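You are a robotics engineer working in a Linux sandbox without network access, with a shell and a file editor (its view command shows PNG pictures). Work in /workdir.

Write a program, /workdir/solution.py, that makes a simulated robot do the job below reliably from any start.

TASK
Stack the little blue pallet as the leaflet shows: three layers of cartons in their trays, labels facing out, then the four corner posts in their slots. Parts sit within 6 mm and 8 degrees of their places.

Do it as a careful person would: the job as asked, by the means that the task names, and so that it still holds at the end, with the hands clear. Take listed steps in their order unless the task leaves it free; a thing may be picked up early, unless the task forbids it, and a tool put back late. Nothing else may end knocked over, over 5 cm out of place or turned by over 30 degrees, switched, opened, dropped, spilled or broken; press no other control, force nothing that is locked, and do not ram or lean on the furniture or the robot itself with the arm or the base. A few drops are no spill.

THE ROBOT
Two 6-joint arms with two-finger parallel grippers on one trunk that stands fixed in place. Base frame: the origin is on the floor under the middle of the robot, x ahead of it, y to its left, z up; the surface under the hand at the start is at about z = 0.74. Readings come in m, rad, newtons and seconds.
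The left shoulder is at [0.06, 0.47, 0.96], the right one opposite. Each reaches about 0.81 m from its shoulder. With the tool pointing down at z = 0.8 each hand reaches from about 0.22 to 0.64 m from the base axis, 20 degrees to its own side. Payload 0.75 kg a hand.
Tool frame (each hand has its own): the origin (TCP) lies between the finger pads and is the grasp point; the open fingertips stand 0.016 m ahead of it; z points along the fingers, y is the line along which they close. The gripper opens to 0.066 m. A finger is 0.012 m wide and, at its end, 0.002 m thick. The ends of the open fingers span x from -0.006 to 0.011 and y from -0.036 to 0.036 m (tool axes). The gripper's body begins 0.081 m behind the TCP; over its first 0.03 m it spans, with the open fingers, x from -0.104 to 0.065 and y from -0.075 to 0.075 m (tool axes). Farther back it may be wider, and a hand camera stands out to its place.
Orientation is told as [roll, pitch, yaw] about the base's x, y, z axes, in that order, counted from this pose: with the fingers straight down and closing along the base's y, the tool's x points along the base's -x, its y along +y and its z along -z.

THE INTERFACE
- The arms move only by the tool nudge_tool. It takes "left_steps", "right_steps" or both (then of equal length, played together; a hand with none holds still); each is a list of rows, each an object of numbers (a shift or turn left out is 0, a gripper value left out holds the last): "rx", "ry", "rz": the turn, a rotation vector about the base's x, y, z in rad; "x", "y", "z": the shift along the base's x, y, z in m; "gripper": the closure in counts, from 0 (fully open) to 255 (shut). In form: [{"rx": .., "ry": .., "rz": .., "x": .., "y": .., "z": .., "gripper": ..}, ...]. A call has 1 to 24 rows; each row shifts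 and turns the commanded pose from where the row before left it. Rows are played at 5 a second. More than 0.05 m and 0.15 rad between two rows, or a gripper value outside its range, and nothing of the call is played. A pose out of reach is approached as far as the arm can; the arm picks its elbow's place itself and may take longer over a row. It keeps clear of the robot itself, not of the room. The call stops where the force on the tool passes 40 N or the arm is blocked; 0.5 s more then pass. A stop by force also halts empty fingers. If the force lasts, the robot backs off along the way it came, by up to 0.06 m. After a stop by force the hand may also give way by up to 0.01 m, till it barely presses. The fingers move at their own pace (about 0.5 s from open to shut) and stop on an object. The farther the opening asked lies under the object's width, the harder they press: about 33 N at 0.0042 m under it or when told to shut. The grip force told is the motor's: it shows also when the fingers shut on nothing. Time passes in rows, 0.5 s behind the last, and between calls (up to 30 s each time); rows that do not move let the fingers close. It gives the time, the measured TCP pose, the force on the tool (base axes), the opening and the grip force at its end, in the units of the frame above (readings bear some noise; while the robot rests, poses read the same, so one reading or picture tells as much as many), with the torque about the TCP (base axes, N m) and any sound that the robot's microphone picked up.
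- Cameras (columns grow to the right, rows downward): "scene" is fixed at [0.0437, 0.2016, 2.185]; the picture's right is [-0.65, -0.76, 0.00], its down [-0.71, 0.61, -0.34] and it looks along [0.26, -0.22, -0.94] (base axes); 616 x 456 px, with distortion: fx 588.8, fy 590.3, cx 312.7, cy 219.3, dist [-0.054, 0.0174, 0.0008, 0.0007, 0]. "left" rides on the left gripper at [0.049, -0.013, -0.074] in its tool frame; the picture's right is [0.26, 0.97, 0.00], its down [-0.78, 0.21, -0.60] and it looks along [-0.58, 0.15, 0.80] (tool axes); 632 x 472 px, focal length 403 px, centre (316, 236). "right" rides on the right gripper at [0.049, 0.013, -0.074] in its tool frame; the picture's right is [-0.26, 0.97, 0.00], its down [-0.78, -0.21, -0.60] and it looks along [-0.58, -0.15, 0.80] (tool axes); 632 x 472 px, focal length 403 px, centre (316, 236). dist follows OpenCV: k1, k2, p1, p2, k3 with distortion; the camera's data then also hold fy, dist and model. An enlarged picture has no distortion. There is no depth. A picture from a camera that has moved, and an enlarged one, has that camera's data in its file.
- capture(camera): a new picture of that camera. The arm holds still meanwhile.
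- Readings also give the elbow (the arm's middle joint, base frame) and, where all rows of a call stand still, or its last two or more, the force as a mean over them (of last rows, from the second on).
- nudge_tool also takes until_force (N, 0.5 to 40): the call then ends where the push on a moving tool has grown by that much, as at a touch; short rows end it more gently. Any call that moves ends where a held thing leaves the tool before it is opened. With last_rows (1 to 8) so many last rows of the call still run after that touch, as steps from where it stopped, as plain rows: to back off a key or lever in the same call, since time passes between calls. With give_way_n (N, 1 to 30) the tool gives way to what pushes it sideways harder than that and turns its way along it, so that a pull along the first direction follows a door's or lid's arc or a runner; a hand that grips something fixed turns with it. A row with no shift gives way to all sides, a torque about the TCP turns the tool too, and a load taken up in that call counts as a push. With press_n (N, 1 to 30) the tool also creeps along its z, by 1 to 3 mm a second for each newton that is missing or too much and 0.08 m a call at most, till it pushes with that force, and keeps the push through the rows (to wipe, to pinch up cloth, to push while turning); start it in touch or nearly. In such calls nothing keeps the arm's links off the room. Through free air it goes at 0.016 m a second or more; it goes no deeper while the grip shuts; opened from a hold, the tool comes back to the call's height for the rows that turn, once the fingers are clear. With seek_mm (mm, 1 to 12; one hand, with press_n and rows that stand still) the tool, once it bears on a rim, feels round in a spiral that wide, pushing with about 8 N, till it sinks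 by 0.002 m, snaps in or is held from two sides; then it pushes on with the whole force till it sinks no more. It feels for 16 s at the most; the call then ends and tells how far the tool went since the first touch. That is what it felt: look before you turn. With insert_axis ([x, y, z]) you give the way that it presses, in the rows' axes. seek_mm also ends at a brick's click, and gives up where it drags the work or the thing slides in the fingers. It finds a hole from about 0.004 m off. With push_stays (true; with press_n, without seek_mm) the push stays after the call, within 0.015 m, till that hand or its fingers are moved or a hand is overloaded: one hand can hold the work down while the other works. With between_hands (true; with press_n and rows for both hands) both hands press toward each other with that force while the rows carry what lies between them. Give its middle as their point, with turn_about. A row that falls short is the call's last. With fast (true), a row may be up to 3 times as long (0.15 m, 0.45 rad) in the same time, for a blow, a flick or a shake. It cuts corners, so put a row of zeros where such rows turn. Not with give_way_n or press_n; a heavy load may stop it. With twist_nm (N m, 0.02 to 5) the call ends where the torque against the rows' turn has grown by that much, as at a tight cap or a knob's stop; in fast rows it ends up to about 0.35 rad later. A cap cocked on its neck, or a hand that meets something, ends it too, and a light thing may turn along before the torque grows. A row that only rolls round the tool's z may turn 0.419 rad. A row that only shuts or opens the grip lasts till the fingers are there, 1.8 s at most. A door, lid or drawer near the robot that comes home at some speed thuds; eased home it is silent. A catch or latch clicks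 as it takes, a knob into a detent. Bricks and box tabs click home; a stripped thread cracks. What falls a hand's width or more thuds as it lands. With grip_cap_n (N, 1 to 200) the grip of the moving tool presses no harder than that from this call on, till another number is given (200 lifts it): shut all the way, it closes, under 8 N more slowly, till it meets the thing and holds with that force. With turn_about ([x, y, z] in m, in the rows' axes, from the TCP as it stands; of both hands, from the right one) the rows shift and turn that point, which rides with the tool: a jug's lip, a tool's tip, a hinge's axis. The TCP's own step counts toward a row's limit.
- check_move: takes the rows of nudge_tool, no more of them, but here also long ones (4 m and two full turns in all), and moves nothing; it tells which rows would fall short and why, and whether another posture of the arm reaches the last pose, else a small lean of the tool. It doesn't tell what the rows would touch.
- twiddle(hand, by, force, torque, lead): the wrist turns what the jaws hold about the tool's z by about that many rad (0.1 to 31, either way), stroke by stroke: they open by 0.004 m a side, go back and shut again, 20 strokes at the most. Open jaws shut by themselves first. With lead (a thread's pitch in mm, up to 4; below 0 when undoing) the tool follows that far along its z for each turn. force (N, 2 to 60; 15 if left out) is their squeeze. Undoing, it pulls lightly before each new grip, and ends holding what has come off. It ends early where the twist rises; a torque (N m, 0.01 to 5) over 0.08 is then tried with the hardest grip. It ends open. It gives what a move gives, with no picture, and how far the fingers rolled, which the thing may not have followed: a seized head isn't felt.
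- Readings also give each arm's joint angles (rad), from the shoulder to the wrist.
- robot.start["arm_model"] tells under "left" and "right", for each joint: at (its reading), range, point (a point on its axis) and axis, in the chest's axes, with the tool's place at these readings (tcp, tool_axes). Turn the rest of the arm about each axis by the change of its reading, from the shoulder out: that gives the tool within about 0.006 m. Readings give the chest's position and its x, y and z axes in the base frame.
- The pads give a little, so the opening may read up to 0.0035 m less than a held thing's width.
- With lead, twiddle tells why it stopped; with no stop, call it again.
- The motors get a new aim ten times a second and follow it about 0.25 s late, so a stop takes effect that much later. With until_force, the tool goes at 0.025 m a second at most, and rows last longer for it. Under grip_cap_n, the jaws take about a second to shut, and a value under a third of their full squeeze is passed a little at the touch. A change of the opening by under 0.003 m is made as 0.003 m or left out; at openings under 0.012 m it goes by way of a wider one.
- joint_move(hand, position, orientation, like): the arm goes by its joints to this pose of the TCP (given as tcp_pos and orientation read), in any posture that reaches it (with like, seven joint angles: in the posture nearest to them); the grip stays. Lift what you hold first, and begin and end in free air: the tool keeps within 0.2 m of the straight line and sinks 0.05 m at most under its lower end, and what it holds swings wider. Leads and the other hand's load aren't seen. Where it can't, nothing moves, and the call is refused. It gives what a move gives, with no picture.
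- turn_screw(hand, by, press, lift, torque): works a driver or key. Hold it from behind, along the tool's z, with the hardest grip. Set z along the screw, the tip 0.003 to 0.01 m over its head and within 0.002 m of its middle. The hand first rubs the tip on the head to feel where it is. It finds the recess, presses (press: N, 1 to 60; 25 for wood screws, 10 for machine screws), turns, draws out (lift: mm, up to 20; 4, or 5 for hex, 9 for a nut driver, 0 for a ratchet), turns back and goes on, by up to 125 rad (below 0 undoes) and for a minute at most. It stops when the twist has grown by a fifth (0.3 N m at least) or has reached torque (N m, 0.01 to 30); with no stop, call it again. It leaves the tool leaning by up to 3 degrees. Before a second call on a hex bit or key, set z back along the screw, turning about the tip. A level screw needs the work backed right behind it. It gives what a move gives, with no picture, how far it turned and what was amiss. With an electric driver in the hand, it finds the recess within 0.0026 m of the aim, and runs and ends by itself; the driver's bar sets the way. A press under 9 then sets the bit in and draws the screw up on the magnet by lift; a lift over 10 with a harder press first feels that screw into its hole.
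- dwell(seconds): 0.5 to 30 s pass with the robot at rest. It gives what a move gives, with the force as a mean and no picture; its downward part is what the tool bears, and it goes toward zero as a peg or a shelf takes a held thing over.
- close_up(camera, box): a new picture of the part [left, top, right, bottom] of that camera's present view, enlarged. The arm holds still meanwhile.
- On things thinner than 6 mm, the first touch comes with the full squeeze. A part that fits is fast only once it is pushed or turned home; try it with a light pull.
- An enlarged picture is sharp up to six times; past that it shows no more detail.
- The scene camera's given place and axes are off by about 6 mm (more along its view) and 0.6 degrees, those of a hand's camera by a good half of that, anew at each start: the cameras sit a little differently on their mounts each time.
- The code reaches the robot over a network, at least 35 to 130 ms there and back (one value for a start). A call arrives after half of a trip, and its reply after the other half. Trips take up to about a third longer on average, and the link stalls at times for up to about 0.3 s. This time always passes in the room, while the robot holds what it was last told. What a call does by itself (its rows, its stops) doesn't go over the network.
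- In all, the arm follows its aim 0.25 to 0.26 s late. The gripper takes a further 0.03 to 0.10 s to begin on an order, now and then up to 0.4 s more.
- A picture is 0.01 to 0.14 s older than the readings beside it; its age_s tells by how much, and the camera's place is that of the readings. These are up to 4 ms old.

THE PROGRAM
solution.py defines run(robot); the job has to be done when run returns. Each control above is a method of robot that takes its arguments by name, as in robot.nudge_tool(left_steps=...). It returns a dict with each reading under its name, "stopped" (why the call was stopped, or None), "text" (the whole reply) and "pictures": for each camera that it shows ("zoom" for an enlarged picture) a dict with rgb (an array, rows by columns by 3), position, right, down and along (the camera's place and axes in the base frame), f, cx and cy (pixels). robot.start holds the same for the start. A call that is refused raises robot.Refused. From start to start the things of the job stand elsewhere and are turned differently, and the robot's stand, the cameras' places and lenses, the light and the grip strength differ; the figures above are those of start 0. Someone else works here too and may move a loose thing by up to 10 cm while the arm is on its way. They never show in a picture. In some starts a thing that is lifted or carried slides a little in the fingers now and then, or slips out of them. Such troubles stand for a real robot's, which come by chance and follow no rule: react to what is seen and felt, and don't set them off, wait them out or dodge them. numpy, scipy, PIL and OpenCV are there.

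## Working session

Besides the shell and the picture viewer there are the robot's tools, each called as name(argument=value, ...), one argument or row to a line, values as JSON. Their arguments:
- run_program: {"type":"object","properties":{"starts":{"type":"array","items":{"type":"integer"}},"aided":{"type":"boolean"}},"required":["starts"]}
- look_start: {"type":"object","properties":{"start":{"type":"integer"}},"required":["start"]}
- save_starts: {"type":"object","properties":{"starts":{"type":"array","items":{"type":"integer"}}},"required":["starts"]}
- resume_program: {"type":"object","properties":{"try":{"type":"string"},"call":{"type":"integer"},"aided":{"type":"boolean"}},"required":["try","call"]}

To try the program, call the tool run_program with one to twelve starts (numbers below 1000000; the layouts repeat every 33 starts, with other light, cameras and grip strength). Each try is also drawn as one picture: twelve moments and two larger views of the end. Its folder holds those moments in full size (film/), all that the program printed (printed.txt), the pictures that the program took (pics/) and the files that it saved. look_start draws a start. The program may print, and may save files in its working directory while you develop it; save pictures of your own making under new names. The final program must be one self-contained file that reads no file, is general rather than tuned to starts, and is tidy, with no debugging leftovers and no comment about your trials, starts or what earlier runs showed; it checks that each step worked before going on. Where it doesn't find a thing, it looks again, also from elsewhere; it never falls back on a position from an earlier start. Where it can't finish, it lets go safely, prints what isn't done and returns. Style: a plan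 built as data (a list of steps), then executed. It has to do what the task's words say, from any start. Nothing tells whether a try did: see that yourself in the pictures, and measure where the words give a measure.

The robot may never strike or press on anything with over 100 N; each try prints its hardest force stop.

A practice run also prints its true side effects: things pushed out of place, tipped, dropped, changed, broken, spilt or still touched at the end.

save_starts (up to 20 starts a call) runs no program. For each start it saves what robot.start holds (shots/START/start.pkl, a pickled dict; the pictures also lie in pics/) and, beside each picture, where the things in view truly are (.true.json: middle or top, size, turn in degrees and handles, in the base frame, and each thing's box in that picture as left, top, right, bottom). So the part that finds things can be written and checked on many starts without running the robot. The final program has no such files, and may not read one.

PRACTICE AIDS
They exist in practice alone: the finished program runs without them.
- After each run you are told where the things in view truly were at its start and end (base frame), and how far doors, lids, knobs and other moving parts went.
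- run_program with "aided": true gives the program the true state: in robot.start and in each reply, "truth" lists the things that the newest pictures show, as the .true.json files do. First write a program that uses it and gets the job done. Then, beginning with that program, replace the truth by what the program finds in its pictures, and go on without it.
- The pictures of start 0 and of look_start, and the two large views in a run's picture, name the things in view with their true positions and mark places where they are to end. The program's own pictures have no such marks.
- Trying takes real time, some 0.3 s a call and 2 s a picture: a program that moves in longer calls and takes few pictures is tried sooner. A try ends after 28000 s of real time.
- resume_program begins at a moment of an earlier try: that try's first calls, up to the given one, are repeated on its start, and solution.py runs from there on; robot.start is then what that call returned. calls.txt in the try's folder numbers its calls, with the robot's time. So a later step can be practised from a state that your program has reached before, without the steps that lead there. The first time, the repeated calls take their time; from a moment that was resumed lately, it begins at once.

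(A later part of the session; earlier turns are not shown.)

View /workdir/tmp/a.png

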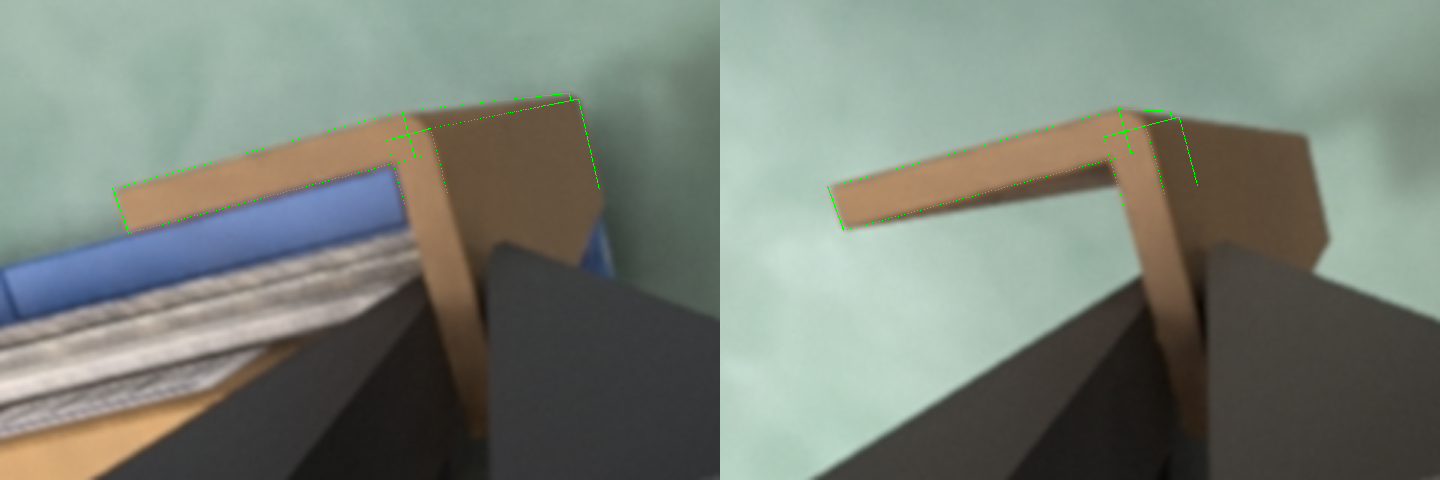

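```bash
cd /workdir && wc -l src/*.py && cat src/01_geometry.py src/02_shapes.py
```

```text
   188 src/01_geometry.py
   178 src/02_shapes.py
   107 src/03_belief.py
   259 src/04_vision.py
   180 src/05_arm.py
   365 src/06_cell.py
   283 src/07_planner.py
   252 src/08_skills.py
   220 src/09_job.py
  2032 total
"""Stack the model pallet: three trays of four cartons each, then the four corner posts.

One running estimate holds the joint offsets of both arms, the mounts of the cameras and the pose
of every part. Each picture corrects it by matching the edges of known shapes, and every move is
planned and checked against it. The job itself is a list of steps, built in `make_plan`.
"""
import contextlib
import itertools
from collections import namedtuple

import cv2
import numpy as np
from scipy.linalg import eigh
from scipy.spatial.transform import Rotation

MM = 0.001
DEG = np.pi / 180
QUARTER = np.pi / 2
X, Y, Z = range(3)
TABLE = 0.74
MAT = ((0.26, 0.93), (-0.60, 0.60))


class Setback(Exception):
    """A step went wrong in a way that another attempt may put right."""


class GiveUp(Exception):
    """The job cannot be finished."""


# ---------------------------------------------------------------- frames (4 x 4, or stacks of them)

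inverse = np.linalg.inv
norm = np.linalg.norm


def turn(axis, angle):
    angle = np.asarray(angle, float)
    frame = np.zeros(angle.shape + (4, 4)) + np.eye(4)
    i, j = (axis + 1) % 3, (axis + 2) % 3
    frame[..., i, i] = frame[..., j, j] = np.cos(angle)
    frame[..., j, i] = np.sin(angle)
    frame[..., i, j] = -np.sin(angle)
    return frame


def shift(x=0.0, y=0.0, z=0.0):
    frame = np.zeros(np.broadcast(x, y, z).shape + (4, 4)) + np.eye(4)
    frame[..., 0, 3], frame[..., 1, 3], frame[..., 2, 3] = x, y, z
    return frame


def compose(rotation, position):
    frame = shift(*position)
    frame[:3, :3] = rotation
    return frame


def displace(twist):
    return compose(Rotation.from_rotvec(twist[3:]).as_matrix(), twist[:3])


def twist_of(frame):
    return np.r_[frame[:3, 3], Rotation.from_matrix(frame[:3, :3]).as_rotvec()]


def adjoint(frame):
    """Turns a twist in the frame's own axes into one about the origin of its parent."""
    rotation = frame[:3, :3]
    lever = np.cross(frame[:3, 3], rotation.T).T
    return np.block([[rotation, lever], [np.zeros((3, 3)), rotation]])


def carry(frame, points):
    return points @ np.swapaxes(frame[..., :3, :3], -1, -2) + frame[..., None, :3, 3]


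def heading(frame):
    return np.arctan2(frame[1, 0] - frame[0, 1], frame[0, 0] + frame[1, 1])


def lean(frame):
    return np.arccos(np.clip(frame[2, 2], -1, 1))


def upright(x, y, yaw, z=TABLE):
    return shift(x, y, z) @ turn(Z, yaw)


def raised(frame, height):
    return shift(z=height) @ frame


def flattened(frame):
    return upright(frame[0, 3], frame[1, 3], heading(frame))


def apart(a, b):
    """Distance between two frames, seen from above."""
    return norm(a[..., :2, 3] - b[..., :2, 3], axis=-1)


def wrap(angle, period=2 * np.pi):
    return (angle + period / 2) % period - period / 2


def grid(*axes):
    return np.array(list(itertools.product(*axes)), float)


def between(a, b, count):
    """Frames along the straight way from a to b, without a itself."""
    spin = twist_of(inverse(a) @ b)
    return np.array([a @ displace(spin * k / count) for k in range(1, count + 1)])


# ---------------------------------------------------------------- the arms

DOWN = np.diag([-1.0, 1.0, -1.0, 1.0])
HANDS = {"left": -1, "right": 1}
SHOULDERS = {"left": shift(0.06, 0.47, 0.96), "right": shift(0.06, -0.47, 0.96)}
JOINTS = ((Z, shift()), (Y, shift()), (Y, shift(0.05955, 0, 0.3)), (Z, shift(z=0.3)), (Y, shift()), (Z, shift()))
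HAND_LENGTH = 0.1998
UPPER_ARM, ELBOW_BEND, FOREARM = np.hypot(0.05955, 0.3), np.arctan2(0.05955, 0.3), 0.3
JOINT_LOW = np.array([-1.9, -1.6, 0.3, -2.2, 0.2, -2.95])
JOINT_HIGH = np.array([1.9, 1.18, 2.7, 2.2, 2.1, 2.95])
REACH, FULL_STRETCH = 0.594, 0.604
FINGERTIP = np.array([6.0, 0.0, 15.5]) * MM
WIDE_OPEN = 66 * MM


def link_frames(hand, joints, shoulder=None):
    """The frame after each joint, then that of the tool."""
    frames = [SHOULDERS[hand] if shoulder is None else shoulder]
    for i, (axis, link) in enumerate(JOINTS):
        frames.append(frames[-1] @ link @ turn(axis, joints[..., i] * (HANDS[hand] if axis == Z else 1)))
    return frames[1:] + [frames[-1] @ shift(z=HAND_LENGTH)]


def tool_pose(hand, joints):
    return link_frames(hand, joints)[-1]


def solve_joints(hand, tool):
    """Joint angles with the elbow up, and how far the wrist then is from the shoulder."""
    sign = HANDS[hand]
    wrist = tool[..., :3, 3] - HAND_LENGTH * tool[..., :3, 2] - SHOULDERS[hand][:3, 3]
    span = norm(wrist, axis=-1)
    bend = np.arccos(np.clip((span ** 2 - UPPER_ARM ** 2 - FOREARM ** 2) / (2 * UPPER_ARM * FOREARM), -1, 1))
    waist = np.arctan2(wrist[..., 1], wrist[..., 0])
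    shoulder = (np.arctan2(norm(wrist[..., :2], axis=-1), wrist[..., 2]) - ELBOW_BEND
                - np.arctan2(FOREARM * np.sin(bend), UPPER_ARM + FOREARM * np.cos(bend)))
    elbow = bend + ELBOW_BEND
    rest = turn(Y, -shoulder - elbow) @ turn(Z, -waist) @ tool
    joints = [sign * waist, shoulder, elbow, sign * np.arctan2(rest[..., 1, 2], rest[..., 0, 2]),
              np.arccos(np.clip(rest[..., 2, 2], -1, 1)), sign * np.arctan2(rest[..., 2, 1], -rest[..., 2, 0])]
    return np.stack(joints, -1), span


def fingers_at(point, yaw, tilt=0.0, skew=0.0):
    """The tool with its fingertips at a point: tilt is about the closing line, skew across it."""
    return shift(*point) @ turn(Z, yaw) @ turn(X, skew) @ turn(Y, -tilt) @ DOWN @ shift(*-FINGERTIP)


def camera_mount(hand):
    sign = HANDS[hand]
    axes = np.array([[-0.2561 * sign, 0.9666, 0], [-0.7757, -0.2055 * sign, -0.5967],
                     [-0.5768, -0.1528 * sign, 0.8025]]).T
    return compose(Rotation.from_matrix(axes).as_matrix(), (0.0486, 0.013 * sign, -0.0736))


def finger_points(opening, z=(15.5, 9, 2, -5, -13, -22, -35, -44, -58, -75), across=2):
    """Points on the faces of both fingers, as an array (finger, point, xyz) in the tool frame."""
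    stations = [-75, -55, -44, -35, 15.5]
    xs = np.interp(z, stations, [-28, -28, -25, -21, 1]), np.interp(z, stations, [27, 28, 29, 19, 11])
    ys = np.interp(z, stations, [5, 5, 4.5, 4, 0]), np.interp(z, stations, [26, 26, 24, 22, 2])
    finger = np.vstack([np.c_[x, y, z] for x in np.linspace(*xs, across) for y in ys]) * MM + [0, opening / 2, 0]
    return np.array([finger, finger * [1, -1, 1]])


def hand_balls(hand):
    """Balls (xyz, radius) that cover the gripper's body and its cameras, in the tool frame."""
    rail = grid((-14, 14), np.linspace(-64, 64, 7), (-95,), (18,))
    housing = grid((-8,), (0,), (-125, -160, -200), (42,))
    block = grid((-70, -98), (-10, 10), (-105, -128), (21,))
    camera = [(52, 13 * HANDS[hand], -85, 18), (32, 8 * HANDS[hand], -100, 16)]
    return np.vstack([rail, housing, block, camera]) * MM


# ---------------------------------------------------------------- the parts (mm, origin under the middle)

PAINTS = {"mat": (125, 155, 130), "blue": (80, 125, 190), "hole": (25, 30, 35), "board": (225, 215, 200),
          "brown": (205, 155, 95), "yellow": (225, 190, 75), "tape": (245, 240, 235), "wood": (165, 115, 65)}
LOG_PAINTS = {name: np.log(np.array(rgb) + 12.0) for name, rgb in PAINTS.items()}
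DECK, TRAY_FLOOR, CARTON_HEIGHT, POST_LENGTH, SLOT_FLOOR, RACK_FLOOR = 30.0, 3.0, 40.0, 170.0, 8.0, 6.0


class Shape:
    """Painted boxes, the edges to look for, and probes: groups of points whose colour gives it away."""

    def __init__(self, symmetry, mount=shift()):
        self.symmetry, self.mount = symmetry, mount
        self.low, self.high, self.paint = np.zeros((0, 3)), np.zeros((0, 3)), np.zeros((0, 3))
        self.solid, self.edges, self.probes = np.zeros(0, bool), np.zeros((0, 2, 3)), []

    def box(self, corner, opposite, paint, edges="all", solid=True):
        low, high = np.minimum(corner, opposite) * MM, np.maximum(corner, opposite) * MM
        self.low, self.high = np.vstack([self.low, low]), np.vstack([self.high, high])
        self.paint, self.solid = np.vstack([self.paint, LOG_PAINTS[paint]]), np.append(self.solid, solid)
        for a, b in itertools.combinations(grid(*zip(low, high)), 2):
            if np.count_nonzero(a != b) == 1 and (edges == "all" or edges == "top" and a[Z] == high[Z]):
                self.edges = np.concatenate([self.edges, carry(self.mount, np.array([a, b]))[None]])

    def probe(self, colour, points, copies=1, present=True):
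        for k in range(copies):
            frame = turn(Z, 2 * np.pi * k / copies) @ self.mount
            self.probes.append((colour, present, carry(frame, points * MM)))

    def outline(self, spacing=0.02):
        """Points along the edges of the solid boxes."""
        points = []
        for low, high in zip(self.low[self.solid], self.high[self.solid]):
            axes = [np.linspace(a, b, int(np.ceil((b - a) / spacing)) + 1) for a, b in zip(low, high)]
            points += [p for p in grid(*axes) if np.count_nonzero((p == low) | (p == high)) >= 2]
        return carry(self.mount, np.array(points))

    def corners(self):
        return carry(self.mount, grid(*zip(self.low.min(0), self.high.max(0))))


def pallet_shape():
    shape = Shape(4)
    shape.box((-84, -84, 0), (84, 84, DECK), "blue", "top")
    holes = [((x - 3, 10), (x + 3, 44)) for x in (12, 26, 40)]
    holes += [((53.4, 72.4), (76.6, 76.6)), ((72.4, 53.4), (76.6, 76.6))]
    for (a, b), mirror in itertools.product(holes, grid((-1, 1), (-1, 1))):
        shape.box((*a * mirror, DECK - 1), (*b * mirror, DECK + 0.02), "hole", "top", solid=False)
    shape.probe("blue", grid(np.linspace(-76, 76, 7), (80,), (DECK,)), copies=4)
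    shape.probe("blue", grid(np.linspace(-76, 76, 7), (99,), (DECK / 2,)), copies=4, present=False)
    return shape


def tray_shape():
    shape = Shape(4)
    shape.box((-70.5, -70.5, 0), (70.5, 70.5, TRAY_FLOOR), "board", None)
    for side in (-1, 1):
        shape.box((-70.5, 68 * side, 0), (70.5, 70.5 * side, 14), "board")
        shape.box((68 * side, -70.5, 0), (70.5 * side, 70.5, 14), "board")
    lowest_inside = (shape.edges[:, :, Z].max(1) == 0) & (np.abs(shape.edges[:, :, :2]).max(1).min(1) < 70 * MM)
    shape.edges = shape.edges[~lowest_inside]
    shape.probe("white", grid((10, 40, 64), (25, 64), (8,)), copies=4)
    shape.probe("white", grid(np.linspace(-64, 64, 7), (81,), (7,)), copies=4, present=False)
    return shape


def carton_shape(colour):
    shape = Shape(2)
    shape.box((-41.9, -21.55, 0), (41.9, 21.55, CARTON_HEIGHT - 0.1), colour)
    shape.box((-42.3, -7.5, 28), (42.3, 7.5, CARTON_HEIGHT), "tape", solid=False)
    shape.probe("white", grid((8, 18, 28, 38), (-3, 3), (CARTON_HEIGHT,)), copies=2)
    for side in (-15, 15):
        shape.probe(colour, grid((8, 18, 28, 38), (side,), (CARTON_HEIGHT,)), copies=2)
    return shape


def post_shape():
    """The origin is at the foot's rounded outer corner; the legs run along -x and -y."""
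    shape = Shape(1)
    shape.box((-22, -3, 0), (-1.5, 0, POST_LENGTH), "wood")
    shape.box((-3, -22, 0), (0, -1.5, POST_LENGTH), "wood")
    return shape


def rack_shape():
    shape = Shape(4)
    shape.box((-50, -50, 0), (50, 50, 27.5), "wood")
    shape.probe("brown", grid((0, 22, 45), (10, 45), (27.5,)), copies=4)
    shape.probe("card", np.vstack([grid((31,), (40,), (70, 110, 160)), grid((40,), (31,), (70, 110, 160))]), 4)
    ring = grid(np.linspace(-45, 45, 4), (-62, 62), (14,))
    shape.probe("brown", np.vstack([ring, ring[:, [1, 0, 2]]]), present=False)
    return shape


def leaflet_shape():
    """The origin is under the middle of the lower edge; the sheet leans back along +x."""
    shape = Shape(1, turn(Y, 30 * DEG))
    shape.box((0, -210, 2), (3, 210, 299), "board")
    shape.edges = shape.edges[shape.edges[:, :, Z].min(1) < 0.1]
    for side in (-1, 1):
        for present, margin in ((True, -7), (False, 12)):
            shape.probe("white", grid((0,), side * np.linspace(20, 200, 6), (2 - margin,)), present=present)
            shape.probe("white", grid((0,), (side * (210 + margin),), np.linspace(15, 120, 5)), present=present)
    return shape


def tower_shape():
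    """The room that the finished stack takes up."""
    shape = Shape(4)
    shape.box((-77, -77, 0), (77, 77, SLOT_FLOOR + POST_LENGTH), "wood")
    return shape


def furniture_shape():
    """The table and the platform that carries the arms, in the base frame."""
    shape = Shape(1)
    shape.box((-1500, -2000, 0), (2500, 2000, TABLE / MM), "mat", None)
    shape.box((-500, -620, 0), (195, 620, 850), "hole", None)
    return shape


TOWER, FURNITURE = tower_shape(), furniture_shape()
SHAPES = {"pallet": pallet_shape(), "tray": tray_shape(), "brown": carton_shape("brown"),
          "yellow": carton_shape("yellow"), "post": post_shape(), "rack": rack_shape(), "leaflet": leaflet_shape()}
OUTLINES = {kind: shape.outline() for kind, shape in SHAPES.items()}
CARTONS = ("brown", "yellow")
INVENTORY = {"pallet": 1, "leaflet": 1, "rack": 1, "tray": 3, "yellow": 4, "brown": 8}


def cast(origin, rays, scene):
    """Depth and expected log colour of what the rays meet in a scene of (shape, pose) pairs."""
    depth = np.where(rays[:, Z] < -1e-6, (TABLE - 1e-4 - origin[Z]) / np.minimum(rays[:, Z], -1e-6), 9.0)
    colour = np.tile(LOG_PAINTS["mat"], (len(rays), 1))
    for shape, pose in scene:
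        pose = pose @ shape.mount
        start, along = (origin - pose[:3, 3]) @ pose[:3, :3], rays @ pose[:3, :3] + 1e-12
        bounds = (shape.low.min(0) - start) / along, (shape.high.max(0) - start) / along
        near = np.nonzero(np.minimum(*bounds).max(1) < np.maximum(*bounds).min(1))[0]
        if len(near) == 0:
            continue
        slabs = (shape.low - start) / along[near, None], (shape.high - start) / along[near, None]
        entries = np.minimum(*slabs)
        entry = entries.max(2)
        entry[(entry >= np.maximum(*slabs).min(2)) | (entry <= 0)] = np.inf
        box, rows = entry.argmin(1), np.arange(len(near))
        axis = entries[rows, box].argmax(1)
        facing_up = np.clip(-np.sign(along[near, axis]) * pose[Z, axis], 0, 1)
        hit = entry[rows, box] < depth[near]
        depth[near[hit]] = entry[rows, box][hit]
        colour[near[hit]] = (shape.paint[box] + 0.45 * (facing_up[:, None] - 1))[hit]
    return depth, colour


class Obstacles:
    """The solid boxes of a scene, for measuring clearances."""

    def __init__(self, scene, furniture=True):
        frames, halves = [], []
        for shape, pose in [(FURNITURE, shift())] * furniture + list(scene):
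            for low, high in zip(shape.low[shape.solid], shape.high[shape.solid]):
                frames.append(pose @ shape.mount @ shift(*(low + high) / 2))
                halves.append((high - low) / 2)
        self.frames, self.halves = np.reshape(frames, (-1, 4, 4)), np.reshape(halves, (-1, 3))

    def clearance(self, points, radii=0.0, limit=0.05):
        """Least distance from each set of balls (..., ball, xyz) to any box, up to a limit."""
        least = np.full(points.shape[:-1], limit)
        radii = np.broadcast_to(radii, least.shape)
        for frame, half in zip(self.frames, self.halves):
            extent = np.abs(frame[:3, :3]) @ half + limit
            near = (np.abs(points - frame[:3, 3]) - extent).max(-1) < radii
            if near.any():
                beyond = np.abs((points[near] - frame[:3, 3]) @ frame[:3, :3]) - half
                distance = norm(np.maximum(beyond, 0), axis=-1) + np.minimum(beyond.max(-1), 0)
                least[near] = np.minimum(least[near], distance - radii[near])
        return least.min(-1)
```

```bash
cd /workdir && cat src/03_belief.py src/04_vision.py
```

```text
# ---------------------------------------------------------------- the estimate

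def doubt(across, up, tip, yaw):
    """Standard deviations of a pose, from mm and degrees."""
    return np.array([across * MM, across * MM, up * MM, tip * DEG, tip * DEG, yaw * DEG])


class Belief:
    """An iterated Kalman filter over poses, six numbers to a node."""

    def __init__(self):
        self.nodes, self.covariance = [], np.zeros((0, 0))

    def add(self, node):
        self.nodes.append(node)
        self.covariance = np.pad(self.covariance, (0, 6))
        return slice(len(self.covariance) - 6, len(self.covariance))

    def sensitivity(self, camera, body):
        """How the body seems to move, in its own axes, with each number of the estimate."""
        return adjoint(inverse(body.pose())) @ (body.jacobian() - camera.jacobian())

    def spread(self, camera, body):
        sensitivity = self.sensitivity(camera, body)
        return sensitivity @ self.covariance @ sensitivity.T

    def update(self, camera, body, seen, information, pull):
        """Takes in a body's pose in the camera frame, with the weight and pull of the edges there."""
        total = np.zeros(len(self.covariance))
        for _ in range(3):
            sensitivity = self.sensitivity(camera, body)
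            miss = twist_of(inverse(body.pose()) @ camera.pose() @ seen) + sensitivity @ total
            shared = self.covariance @ sensitivity.T
            gain = shared @ inverse(np.eye(6) + information @ sensitivity @ shared)
            step = gain @ (information @ miss + pull) - total
            total += step
            for node in self.nodes:
                node.correct(step[node.slot])
        self.covariance -= gain @ information @ shared.T
        self.covariance = (self.covariance + self.covariance.T) / 2


class Node:
    """An uncertain pose, given in the frame of its parent (None: the base frame)."""

    def __init__(self, belief, parent, local, deviation):
        self.belief, self.slot = belief, belief.add(self)
        self.attach(parent, local, deviation)

    def attach(self, parent, local, deviation):
        self.parent, self.local = parent, local
        self.belief.covariance[self.slot, :] = self.belief.covariance[:, self.slot] = 0
        self.loosen(deviation)

    def loosen(self, deviation, pivot=shift()):
        root = adjoint(pivot) * deviation
        self.belief.covariance[self.slot, self.slot] += root @ root.T

    def pose(self):
        return self.local if self.parent is None else self.parent.pose() @ self.local

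    def own_twists(self):
        return adjoint(self.pose())

    def jacobian(self):
        jacobian = np.zeros((6, len(self.belief.covariance))) if self.parent is None else self.parent.jacobian()
        jacobian[:, self.slot] = self.own_twists()
        return jacobian

    def correct(self, step):
        if step.any():
            self.local = self.local @ displace(step)


class Body(Node):
    """A part. For a carton, `label` is the evidence that its label is on the +y side rather than -y."""

    def __init__(self, belief, kind, parent, local, deviation):
        super().__init__(belief, parent, local, deviation)
        self.kind, self.label = kind, 0.0
        self.lost, self.searched, self.misses = False, False, 0

    @property
    def shape(self):
        return SHAPES[self.kind]

    def in_hand(self):
        return self.parent is not None and not isinstance(self.parent, Body)

    def centre(self):
        return carry(self.pose(), self.shape.corners()).mean(0)

    def column(self):
        """The body, the one that it rests on, and so on downward."""
        return [self] + (self.parent.column() if isinstance(self.parent, Body) else [])

    def seat(self):
        """The pose in the frame of the lowest body of its column."""
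        return inverse(self.column()[-1].pose()) @ self.pose()

    def nearest_twin(self, pose):
        """Of the poses that look like this one, that which is turned least from the body's own."""
        period = 2 * np.pi / self.shape.symmetry
        twist = heading(inverse(self.pose()) @ pose)
        return pose @ turn(Z, wrap(twist, period) - twist)


# ---------------------------------------------------------------- pictures

OPPONENT = np.array([[1 / 3, 1 / 3, 1 / 3], [2.0, -2.0, 0.0], [1.2, 1.2, -2.4]])
CHROMA = np.array([[1.0, -1.0, 0.0], [0.5, 0.5, -1.0], [1 / 3, 1 / 3, 1 / 3]])
Samples = namedtuple("Samples", "points tangents contrast strength weight length")
Match = namedtuple("Match", "pose information pull share support length surprise")


def camera_pose(picture):
    axes = np.array([picture["right"], picture["down"], picture["along"]]).T
    return compose(Rotation.from_matrix(axes).as_matrix(), picture["position"])


class View:
    """One undistorted picture, taken by a camera that is a node of the estimate."""

    def __init__(self, picture, camera):
        self.camera, self.rgb = camera, np.asarray(picture["rgb"])
        self.focal, self.middle = picture["f"], np.array([picture["cx"], picture["cy"]]) - 0.5
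        self.size = np.array(self.rgb.shape[1::-1])
        self.light = cv2.GaussianBlur((self.rgb.astype(np.float32) + 12) ** 2, (0, 0), 0.6)
        self.hidden = np.zeros(self.rgb.shape[:2], np.uint8)
        self.random = np.random.default_rng(0)
        self.tints = self.colours = None

    def project(self, points):
        local = carry(inverse(self.camera.pose()), points)
        return self.middle + self.focal * local[..., :2] / np.maximum(local[..., 2:], 1e-3), local[..., 2]

    def rays(self, pixels):
        return np.c_[(pixels - self.middle) / self.focal, np.ones(len(pixels))] @ self.camera.pose()[:3, :3].T

    def lookup(self, image, pixels):
        index = np.clip(np.rint(pixels), 0, self.size - 1).astype(int)
        return image[index[..., 1], index[..., 0]]

    def shows(self, pixels):
        inside = ((pixels > 3) & (pixels < self.size - 4)).all(-1)
        return inside & (self.lookup(self.hidden, pixels) == 0)

    def frames(self, body):
        pixels, depth = self.project(carry(body.pose(), OUTLINES[body.kind]))
        return np.mean(self.shows(pixels) & (depth > 0)) > 0.1

    def in_sight(self, points, scene):
        pixels, depth = self.project(points)
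        met = cast(self.camera.pose()[:3, 3], self.rays(pixels), scene)[0]
        return self.shows(pixels) & (met > depth - 3 * MM)

    def hide_hull(self, points, margin):
        pixels, depth = self.project(points)
        hull = cv2.convexHull(np.clip(pixels[depth > 0.004], -9000, 9000).astype(np.int32))
        cv2.fillConvexPoly(self.hidden, hull, 1)
        cv2.polylines(self.hidden, [hull], True, 1, 2 * margin)

    def hide_balls(self, points, radii):
        for pixel, depth, radius in zip(*self.project(points), radii):
            if depth > 0.05 and np.abs(pixel).max() < 5000:
                cv2.circle(self.hidden, (int(pixel[0]), int(pixel[1])), int(self.focal * radius / depth), 1, -1)

    # Edges

    def edge_samples(self, shape, pose, others):
        """Points on those edges of a shape that should show, with the contrast expected across them."""
        ends = self.project(carry(pose, shape.edges.reshape(-1, 3)))[0].reshape(-1, 2, 2)
        lengths = np.minimum(norm(ends[:, 1] - ends[:, 0], axis=1), 600)
        counts = (lengths / max(6.0, lengths.sum() / 600)).astype(int)
        if counts.sum() < 8:
            return None
        edge = np.repeat(np.arange(len(counts)), counts)
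        part = (np.arange(len(edge)) - (np.cumsum(counts) - counts)[edge] + 0.5) / counts[edge]
        span = shape.edges[edge, 1] - shape.edges[edge, 0]
        points, tangents = shape.edges[edge, 0] + part[:, None] * span, span / norm(span, axis=1, keepdims=True)
        pixels, normals, _, depth = self.linearise(points, tangents, pose)
        rays = self.rays(np.vstack([pixels + 0.3 * normals, pixels - 0.3 * normals]))
        met, colour = cast(self.camera.pose()[:3, 3], rays, others + [(shape, pose)])
        contrast = np.subtract(*np.split(colour @ OPPONENT.T, 2))
        strength = norm(contrast, axis=1)
        keep = (self.shows(pixels) & (depth > 0.02) & (strength > 0.15)
                & (np.abs(np.minimum(*np.split(met, 2)) - depth) < MM + 0.006 * depth))
        if keep.sum() < 8:
            return None
        bias = 0.3 ** 2 + (0.25 * MM * self.focal / depth[keep]) ** 2
        weight = 1 / (0.4 ** 2 + bias * np.bincount(edge[keep])[edge[keep]] / 2)
        return Samples(points[keep], tangents[keep], contrast[keep] / strength[keep, None], strength[keep],
                       weight, (norm(span, axis=1) / counts[edge])[keep])

    def linearise(self, points, tangents, pose):
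        """Pixels and normals of edge points, and their travel along the normal for a twist of the body."""
        relative = inverse(self.camera.pose()) @ pose
        local, along = carry(relative, points), tangents @ relative[:3, :3].T
        depth = np.maximum(local[:, 2:], 1e-3)
        slope = local[:, :2] / depth
        direction = along[:, :2] - slope * along[:, 2:]
        normals = direction[:, ::-1] * [1, -1] / (norm(direction, axis=1, keepdims=True) + 1e-9)
        push = (np.c_[normals, -(normals * slope).sum(1)] * self.focal / depth) @ relative[:3, :3]
        return self.middle + self.focal * slope, normals, np.c_[push, np.cross(points, push)], local[:, 2]

    def gradients(self, samples, pixels, normals, reach, step):
        """The expected kind of contrast at offsets from -reach to reach across each edge point."""
        offsets = np.arange(-reach - 1, reach + 1.01, step)
        line = pixels[:, None] + offsets[None, :, None] * normals[:, None]
        light = 0
        for aside in (-1.5, 0, 1.5):
            at = (line + aside * normals[:, None, ::-1] * [-1, 1]).astype(np.float32)
            light = light + cv2.remap(self.light, at, None, cv2.INTER_LINEAR, borderMode=cv2.BORDER_REPLICATE)
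        light = light / light.mean(1, keepdims=True) if step < 1 else np.log(light)
        gap = round(2 / step)
        return np.einsum("ntc,nc->nt", light[:, gap:] - light[:, :-gap], samples.contrast @ OPPONENT) / 2

    def search(self, samples, pose, spread, reach):
        """The twist within a spread that lays most edge points on edges, by the cross-entropy method."""
        pixels, normals, travel, _ = self.linearise(samples.points, samples.tangents, pose)
        slope = self.gradients(samples, pixels, normals, reach, 1)
        score = np.clip(slope / (np.abs(slope) + 0.15 * samples.strength[:, None] + 0.03), 0, 1).astype(np.float32)
        slack = 1 + 2 * (reach // 25)
        score = cv2.GaussianBlur(cv2.dilate(score, np.ones((1, slack))), (0, 1), 0.6 + reach / 30)
        score *= (np.sqrt(samples.weight) / np.sqrt(samples.weight).sum())[:, None]
        best, root, prior, rows = np.zeros(6), np.linalg.cholesky(spread) * 1.2, inverse(spread), np.arange(len(score))
        for _ in range(5):
            twists = best + np.vstack([np.zeros(6), self.random.standard_normal((60 * reach + 200, 6)) @ root.T])
            columns = np.clip(np.rint(twists @ travel.T).astype(int) + reach, 0, 2 * reach)
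            merit = 80 * score[rows, columns].sum(1) - 0.5 * (twists @ prior * twists).sum(1)
            elite = twists[np.argsort(-merit)[:25]]
            best, root = elite[0], np.linalg.cholesky(0.7 * np.cov(elite.T) + 1e-4 * spread)
        return best

    def match(self, shape, expected, spread, others, guess=None, max_reach=60):
        """Fits a shape near its expected pose or, within the same spread, near a rough guess."""
        pose, scope = expected, spread
        if guess is not None:
            sight = carry(inverse(guess), self.camera.pose()[None, :3, 3])[0]
            weight = np.diag([1, 1, 1, 0, 0, (5 * MM / (6 * DEG)) ** 2]) / (5 * MM) ** 2
            weight[:3, :3] -= np.outer(sight, sight) / (norm(sight) * 5 * MM) ** 2
            scope = inverse(inverse(spread) + weight)
            away = twist_of(inverse(guess) @ expected)
            pose = guess @ displace(away - scope @ weight @ away)
        for _ in range(3):
            samples = self.edge_samples(shape, pose, others)
            if samples is None:
                return None
            travel = self.linearise(samples.points, samples.tangents, pose)[2]
            reach = int(3 * np.sqrt(np.percentile((travel @ scope * travel).sum(1), 90)))
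            if reach > 1.5 * max_reach:
                return None
            if reach <= 3:
                break
            pose = pose @ displace(self.search(samples, pose, scope, min(reach, max_reach)))
            scope = inverse(inverse(scope) + travel.T @ travel / len(travel) / (reach / 14) ** 2)
        return self.refine(shape, pose, expected, inverse(spread), samples, others)

    def refine(self, shape, pose, expected, prior, samples, others):
        for reach in (4, 3, 2.5):
            if reach == 3:
                samples = self.edge_samples(shape, pose, others) or samples
            pixels, normals, travel, depth = self.linearise(samples.points, samples.tangents, pose)
            slope = self.gradients(samples, pixels, normals, reach, 0.5)
            peak, rows = np.clip(slope.argmax(1), 1, slope.shape[1] - 2), np.arange(len(slope))
            before, top, after = (slope[rows, peak + k] for k in (-1, 0, 1))
            fraction = np.clip(0.5 * (before - after) / np.minimum(before - 2 * top + after, -1e-6), -1, 1)
            offset = (peak + fraction) / 2 - reach
            found = (top > 0.04 + 0.05 * samples.strength) & (np.abs(offset) < reach - 0.5)
            slack = np.hypot(0.6, 0.25 * MM * self.focal / depth)
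            away, step = twist_of(inverse(expected) @ pose), np.zeros(6)
            for _ in range(5):
                weighted = travel.T * (found * samples.weight / (1 + ((offset - travel @ step) / slack) ** 2))
                step = np.linalg.solve(weighted @ travel + prior, weighted @ offset - prior @ away)
            pose = pose @ displace(step)
        rest = offset - travel @ step
        agree = found & (np.abs(rest) < 2 * slack)
        floor = np.diag(doubt(1, 1, 1, 1) ** -2)
        held, possible = ((travel.T * samples.weight * chosen) @ travel + floor for chosen in (agree, 1))
        share = (np.sqrt(samples.weight) * agree).sum() / np.sqrt(samples.weight).sum()
        return Match(pose, weighted @ travel, weighted @ rest, share, eigh(held, possible, eigvals_only=True)[0],
                     samples.length.sum(), (away + step) @ prior @ (away + step))

    # Colours

    def mat_tint(self):
        """The commonest colour where the mat should be, as red-green, yellow-blue and brightness."""
        pixels = self.project(grid(np.arange(0.28, 0.7, 0.006), np.arange(-0.55, 0.55, 0.006), (TABLE,)))[0]
        light = self.lookup(self.light, pixels[self.shows(pixels)])
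        tints = np.log(light[light.max(1) > 60 ** 2]) / 2 @ CHROMA.T
        tints = tints[np.abs(tints[:, 1] - np.median(tints[:, 1])) < 0.15]
        return np.median(tints[tints[:, 0] < np.percentile(tints[:, 0], 10) + 0.08], axis=0)

    def classify(self, mat):
        self.tints = np.log(self.light) / 2 @ CHROMA.T - mat
        red, yellow, bright = np.moveaxis(self.tints, -1, 0)
        glare = self.rgb.min(2) > 225
        card = (yellow > 0.23) & (red > 0.15) & ~glare
        lemon = yellow - red / 2 > 0.41
        self.colours = {"white": glare | (red > 0.1) & (np.abs(yellow - 0.02) < 0.2) & (bright > -0.45),
                        "card": card, "brown": card & ~lemon, "yellow": card & lemon,
                        "blue": (yellow < -0.28) & (red < 0.1),
                        "mat": (np.abs(red) < 0.07) & (np.abs(yellow) < 0.15) & ~glare}

    def vacancy(self, shape, pose, others):
        """The share of a shape's image that shows the bare mat instead."""
        corners = np.clip(self.project(carry(pose, shape.corners()))[0], 0, self.size)
        pixels = grid(*np.linspace(corners.min(0), corners.max(0), 18).T)
        eye, rays = self.camera.pose()[:3, 3], self.rays(pixels)
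        own = self.shows(pixels) & (cast(eye, rays, [(shape, pose)])[0] < cast(eye, rays, others)[0])
        return np.count_nonzero(self.lookup(self.colours["mat"], pixels[own])) / (own.sum() + 20)

    def probe_scores(self, probes, poses):
        shares, seen = [], 0
        for colour, present, points in probes:
            pixels = self.project(carry(poses, points))[0]
            shown = self.shows(pixels)
            hits = shown & (self.lookup(self.colours[colour], pixels) == present)
            shares.append((hits.sum(1) + 0.3) / (shown.sum(1) + 0.5))
            seen = seen + shown.mean(1) / len(probes)
        return np.where(seen > 0.6, 0.7 * np.mean(shares, 0) + 0.3 * np.min(shares, 0), 0)

    def detect(self, kind, area=MAT, least=0.68):
        """Rough poses of everything on the table that has the colours of this kind, best first."""
        shape = SHAPES[kind]
        pitch = 4 * MM if kind in CARTONS else 6 * MM
        places = grid(*(np.arange(low, high, pitch) for low, high in area), (TABLE,))
        colour, _, points = shape.probes[0]
        hub = np.array([0, 0, points[:, Z].mean()])
        crowd = cv2.blur(self.colours[colour].astype(np.float32), (9, 9))
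        ring = hub + carry(turn(Z, np.arange(4) * QUARTER), (points.mean(0) - hub)[None])[:, 0] * (kind == "pallet")
        pixels = self.project(places[:, None] + ring)[0]
        places = places[(self.shows(pixels) & (self.lookup(crowd, pixels) > 0.2)).sum(1) >= 2]
        yaws = np.arange(-21, 22, 3) if kind == "leaflet" else np.arange(0, 360 / shape.symmetry, 7.5)
        found = []
        for yaw in yaws * DEG:
            poses = upright(places[:, X], places[:, Y], yaw)
            poses = poses[self.probe_scores(shape.probes[:1] + shape.probes[-1:], poses) > 0.3]
            found += [pair for pair in zip(self.probe_scores(shape.probes, poses), poses) if pair[0] > least]
        chosen = []
        for _, pose in sorted(found, key=lambda pair: -pair[0]):
            if all(apart(pose, other) > 0.04 for other in chosen):
                chosen.append(pose)
        return chosen

    def label_evidence(self, pose, scene):
        """Positive if the label shows on the +y side of a carton or is missing from its -y side."""
        eye = carry(inverse(pose), self.camera.pose()[None, :3, 3])[0] - [0, 0, 20 * MM]
        side = np.sign(eye[Y])
        facing = (abs(eye[Y]) - 22 * MM) / norm(eye)
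        height = facing * 24 * MM * self.focal / norm(eye)
        if facing < 0.2 or height < 5:
            return 0.0
        yellows = []
        for along in (np.linspace(-15, 15, 7), (-35, -31, -27, 27, 31, 35)):
            points = carry(pose, grid(along, (22 * side,), (13, 18, 23, 28)) * MM)
            points = points[self.in_sight(points, scene)]
            if len(points) < 9:
                return 0.0
            yellows.append(np.median(self.lookup(self.tints[..., 1], self.project(points)[0])))
        middle, flank = yellows
        if flank < 0.25 or 0.55 < middle / flank < 0.8:
            return 0.0
        return side * min(height / 10, 2.0) * (1 if middle / flank < 0.8 else -1)
```

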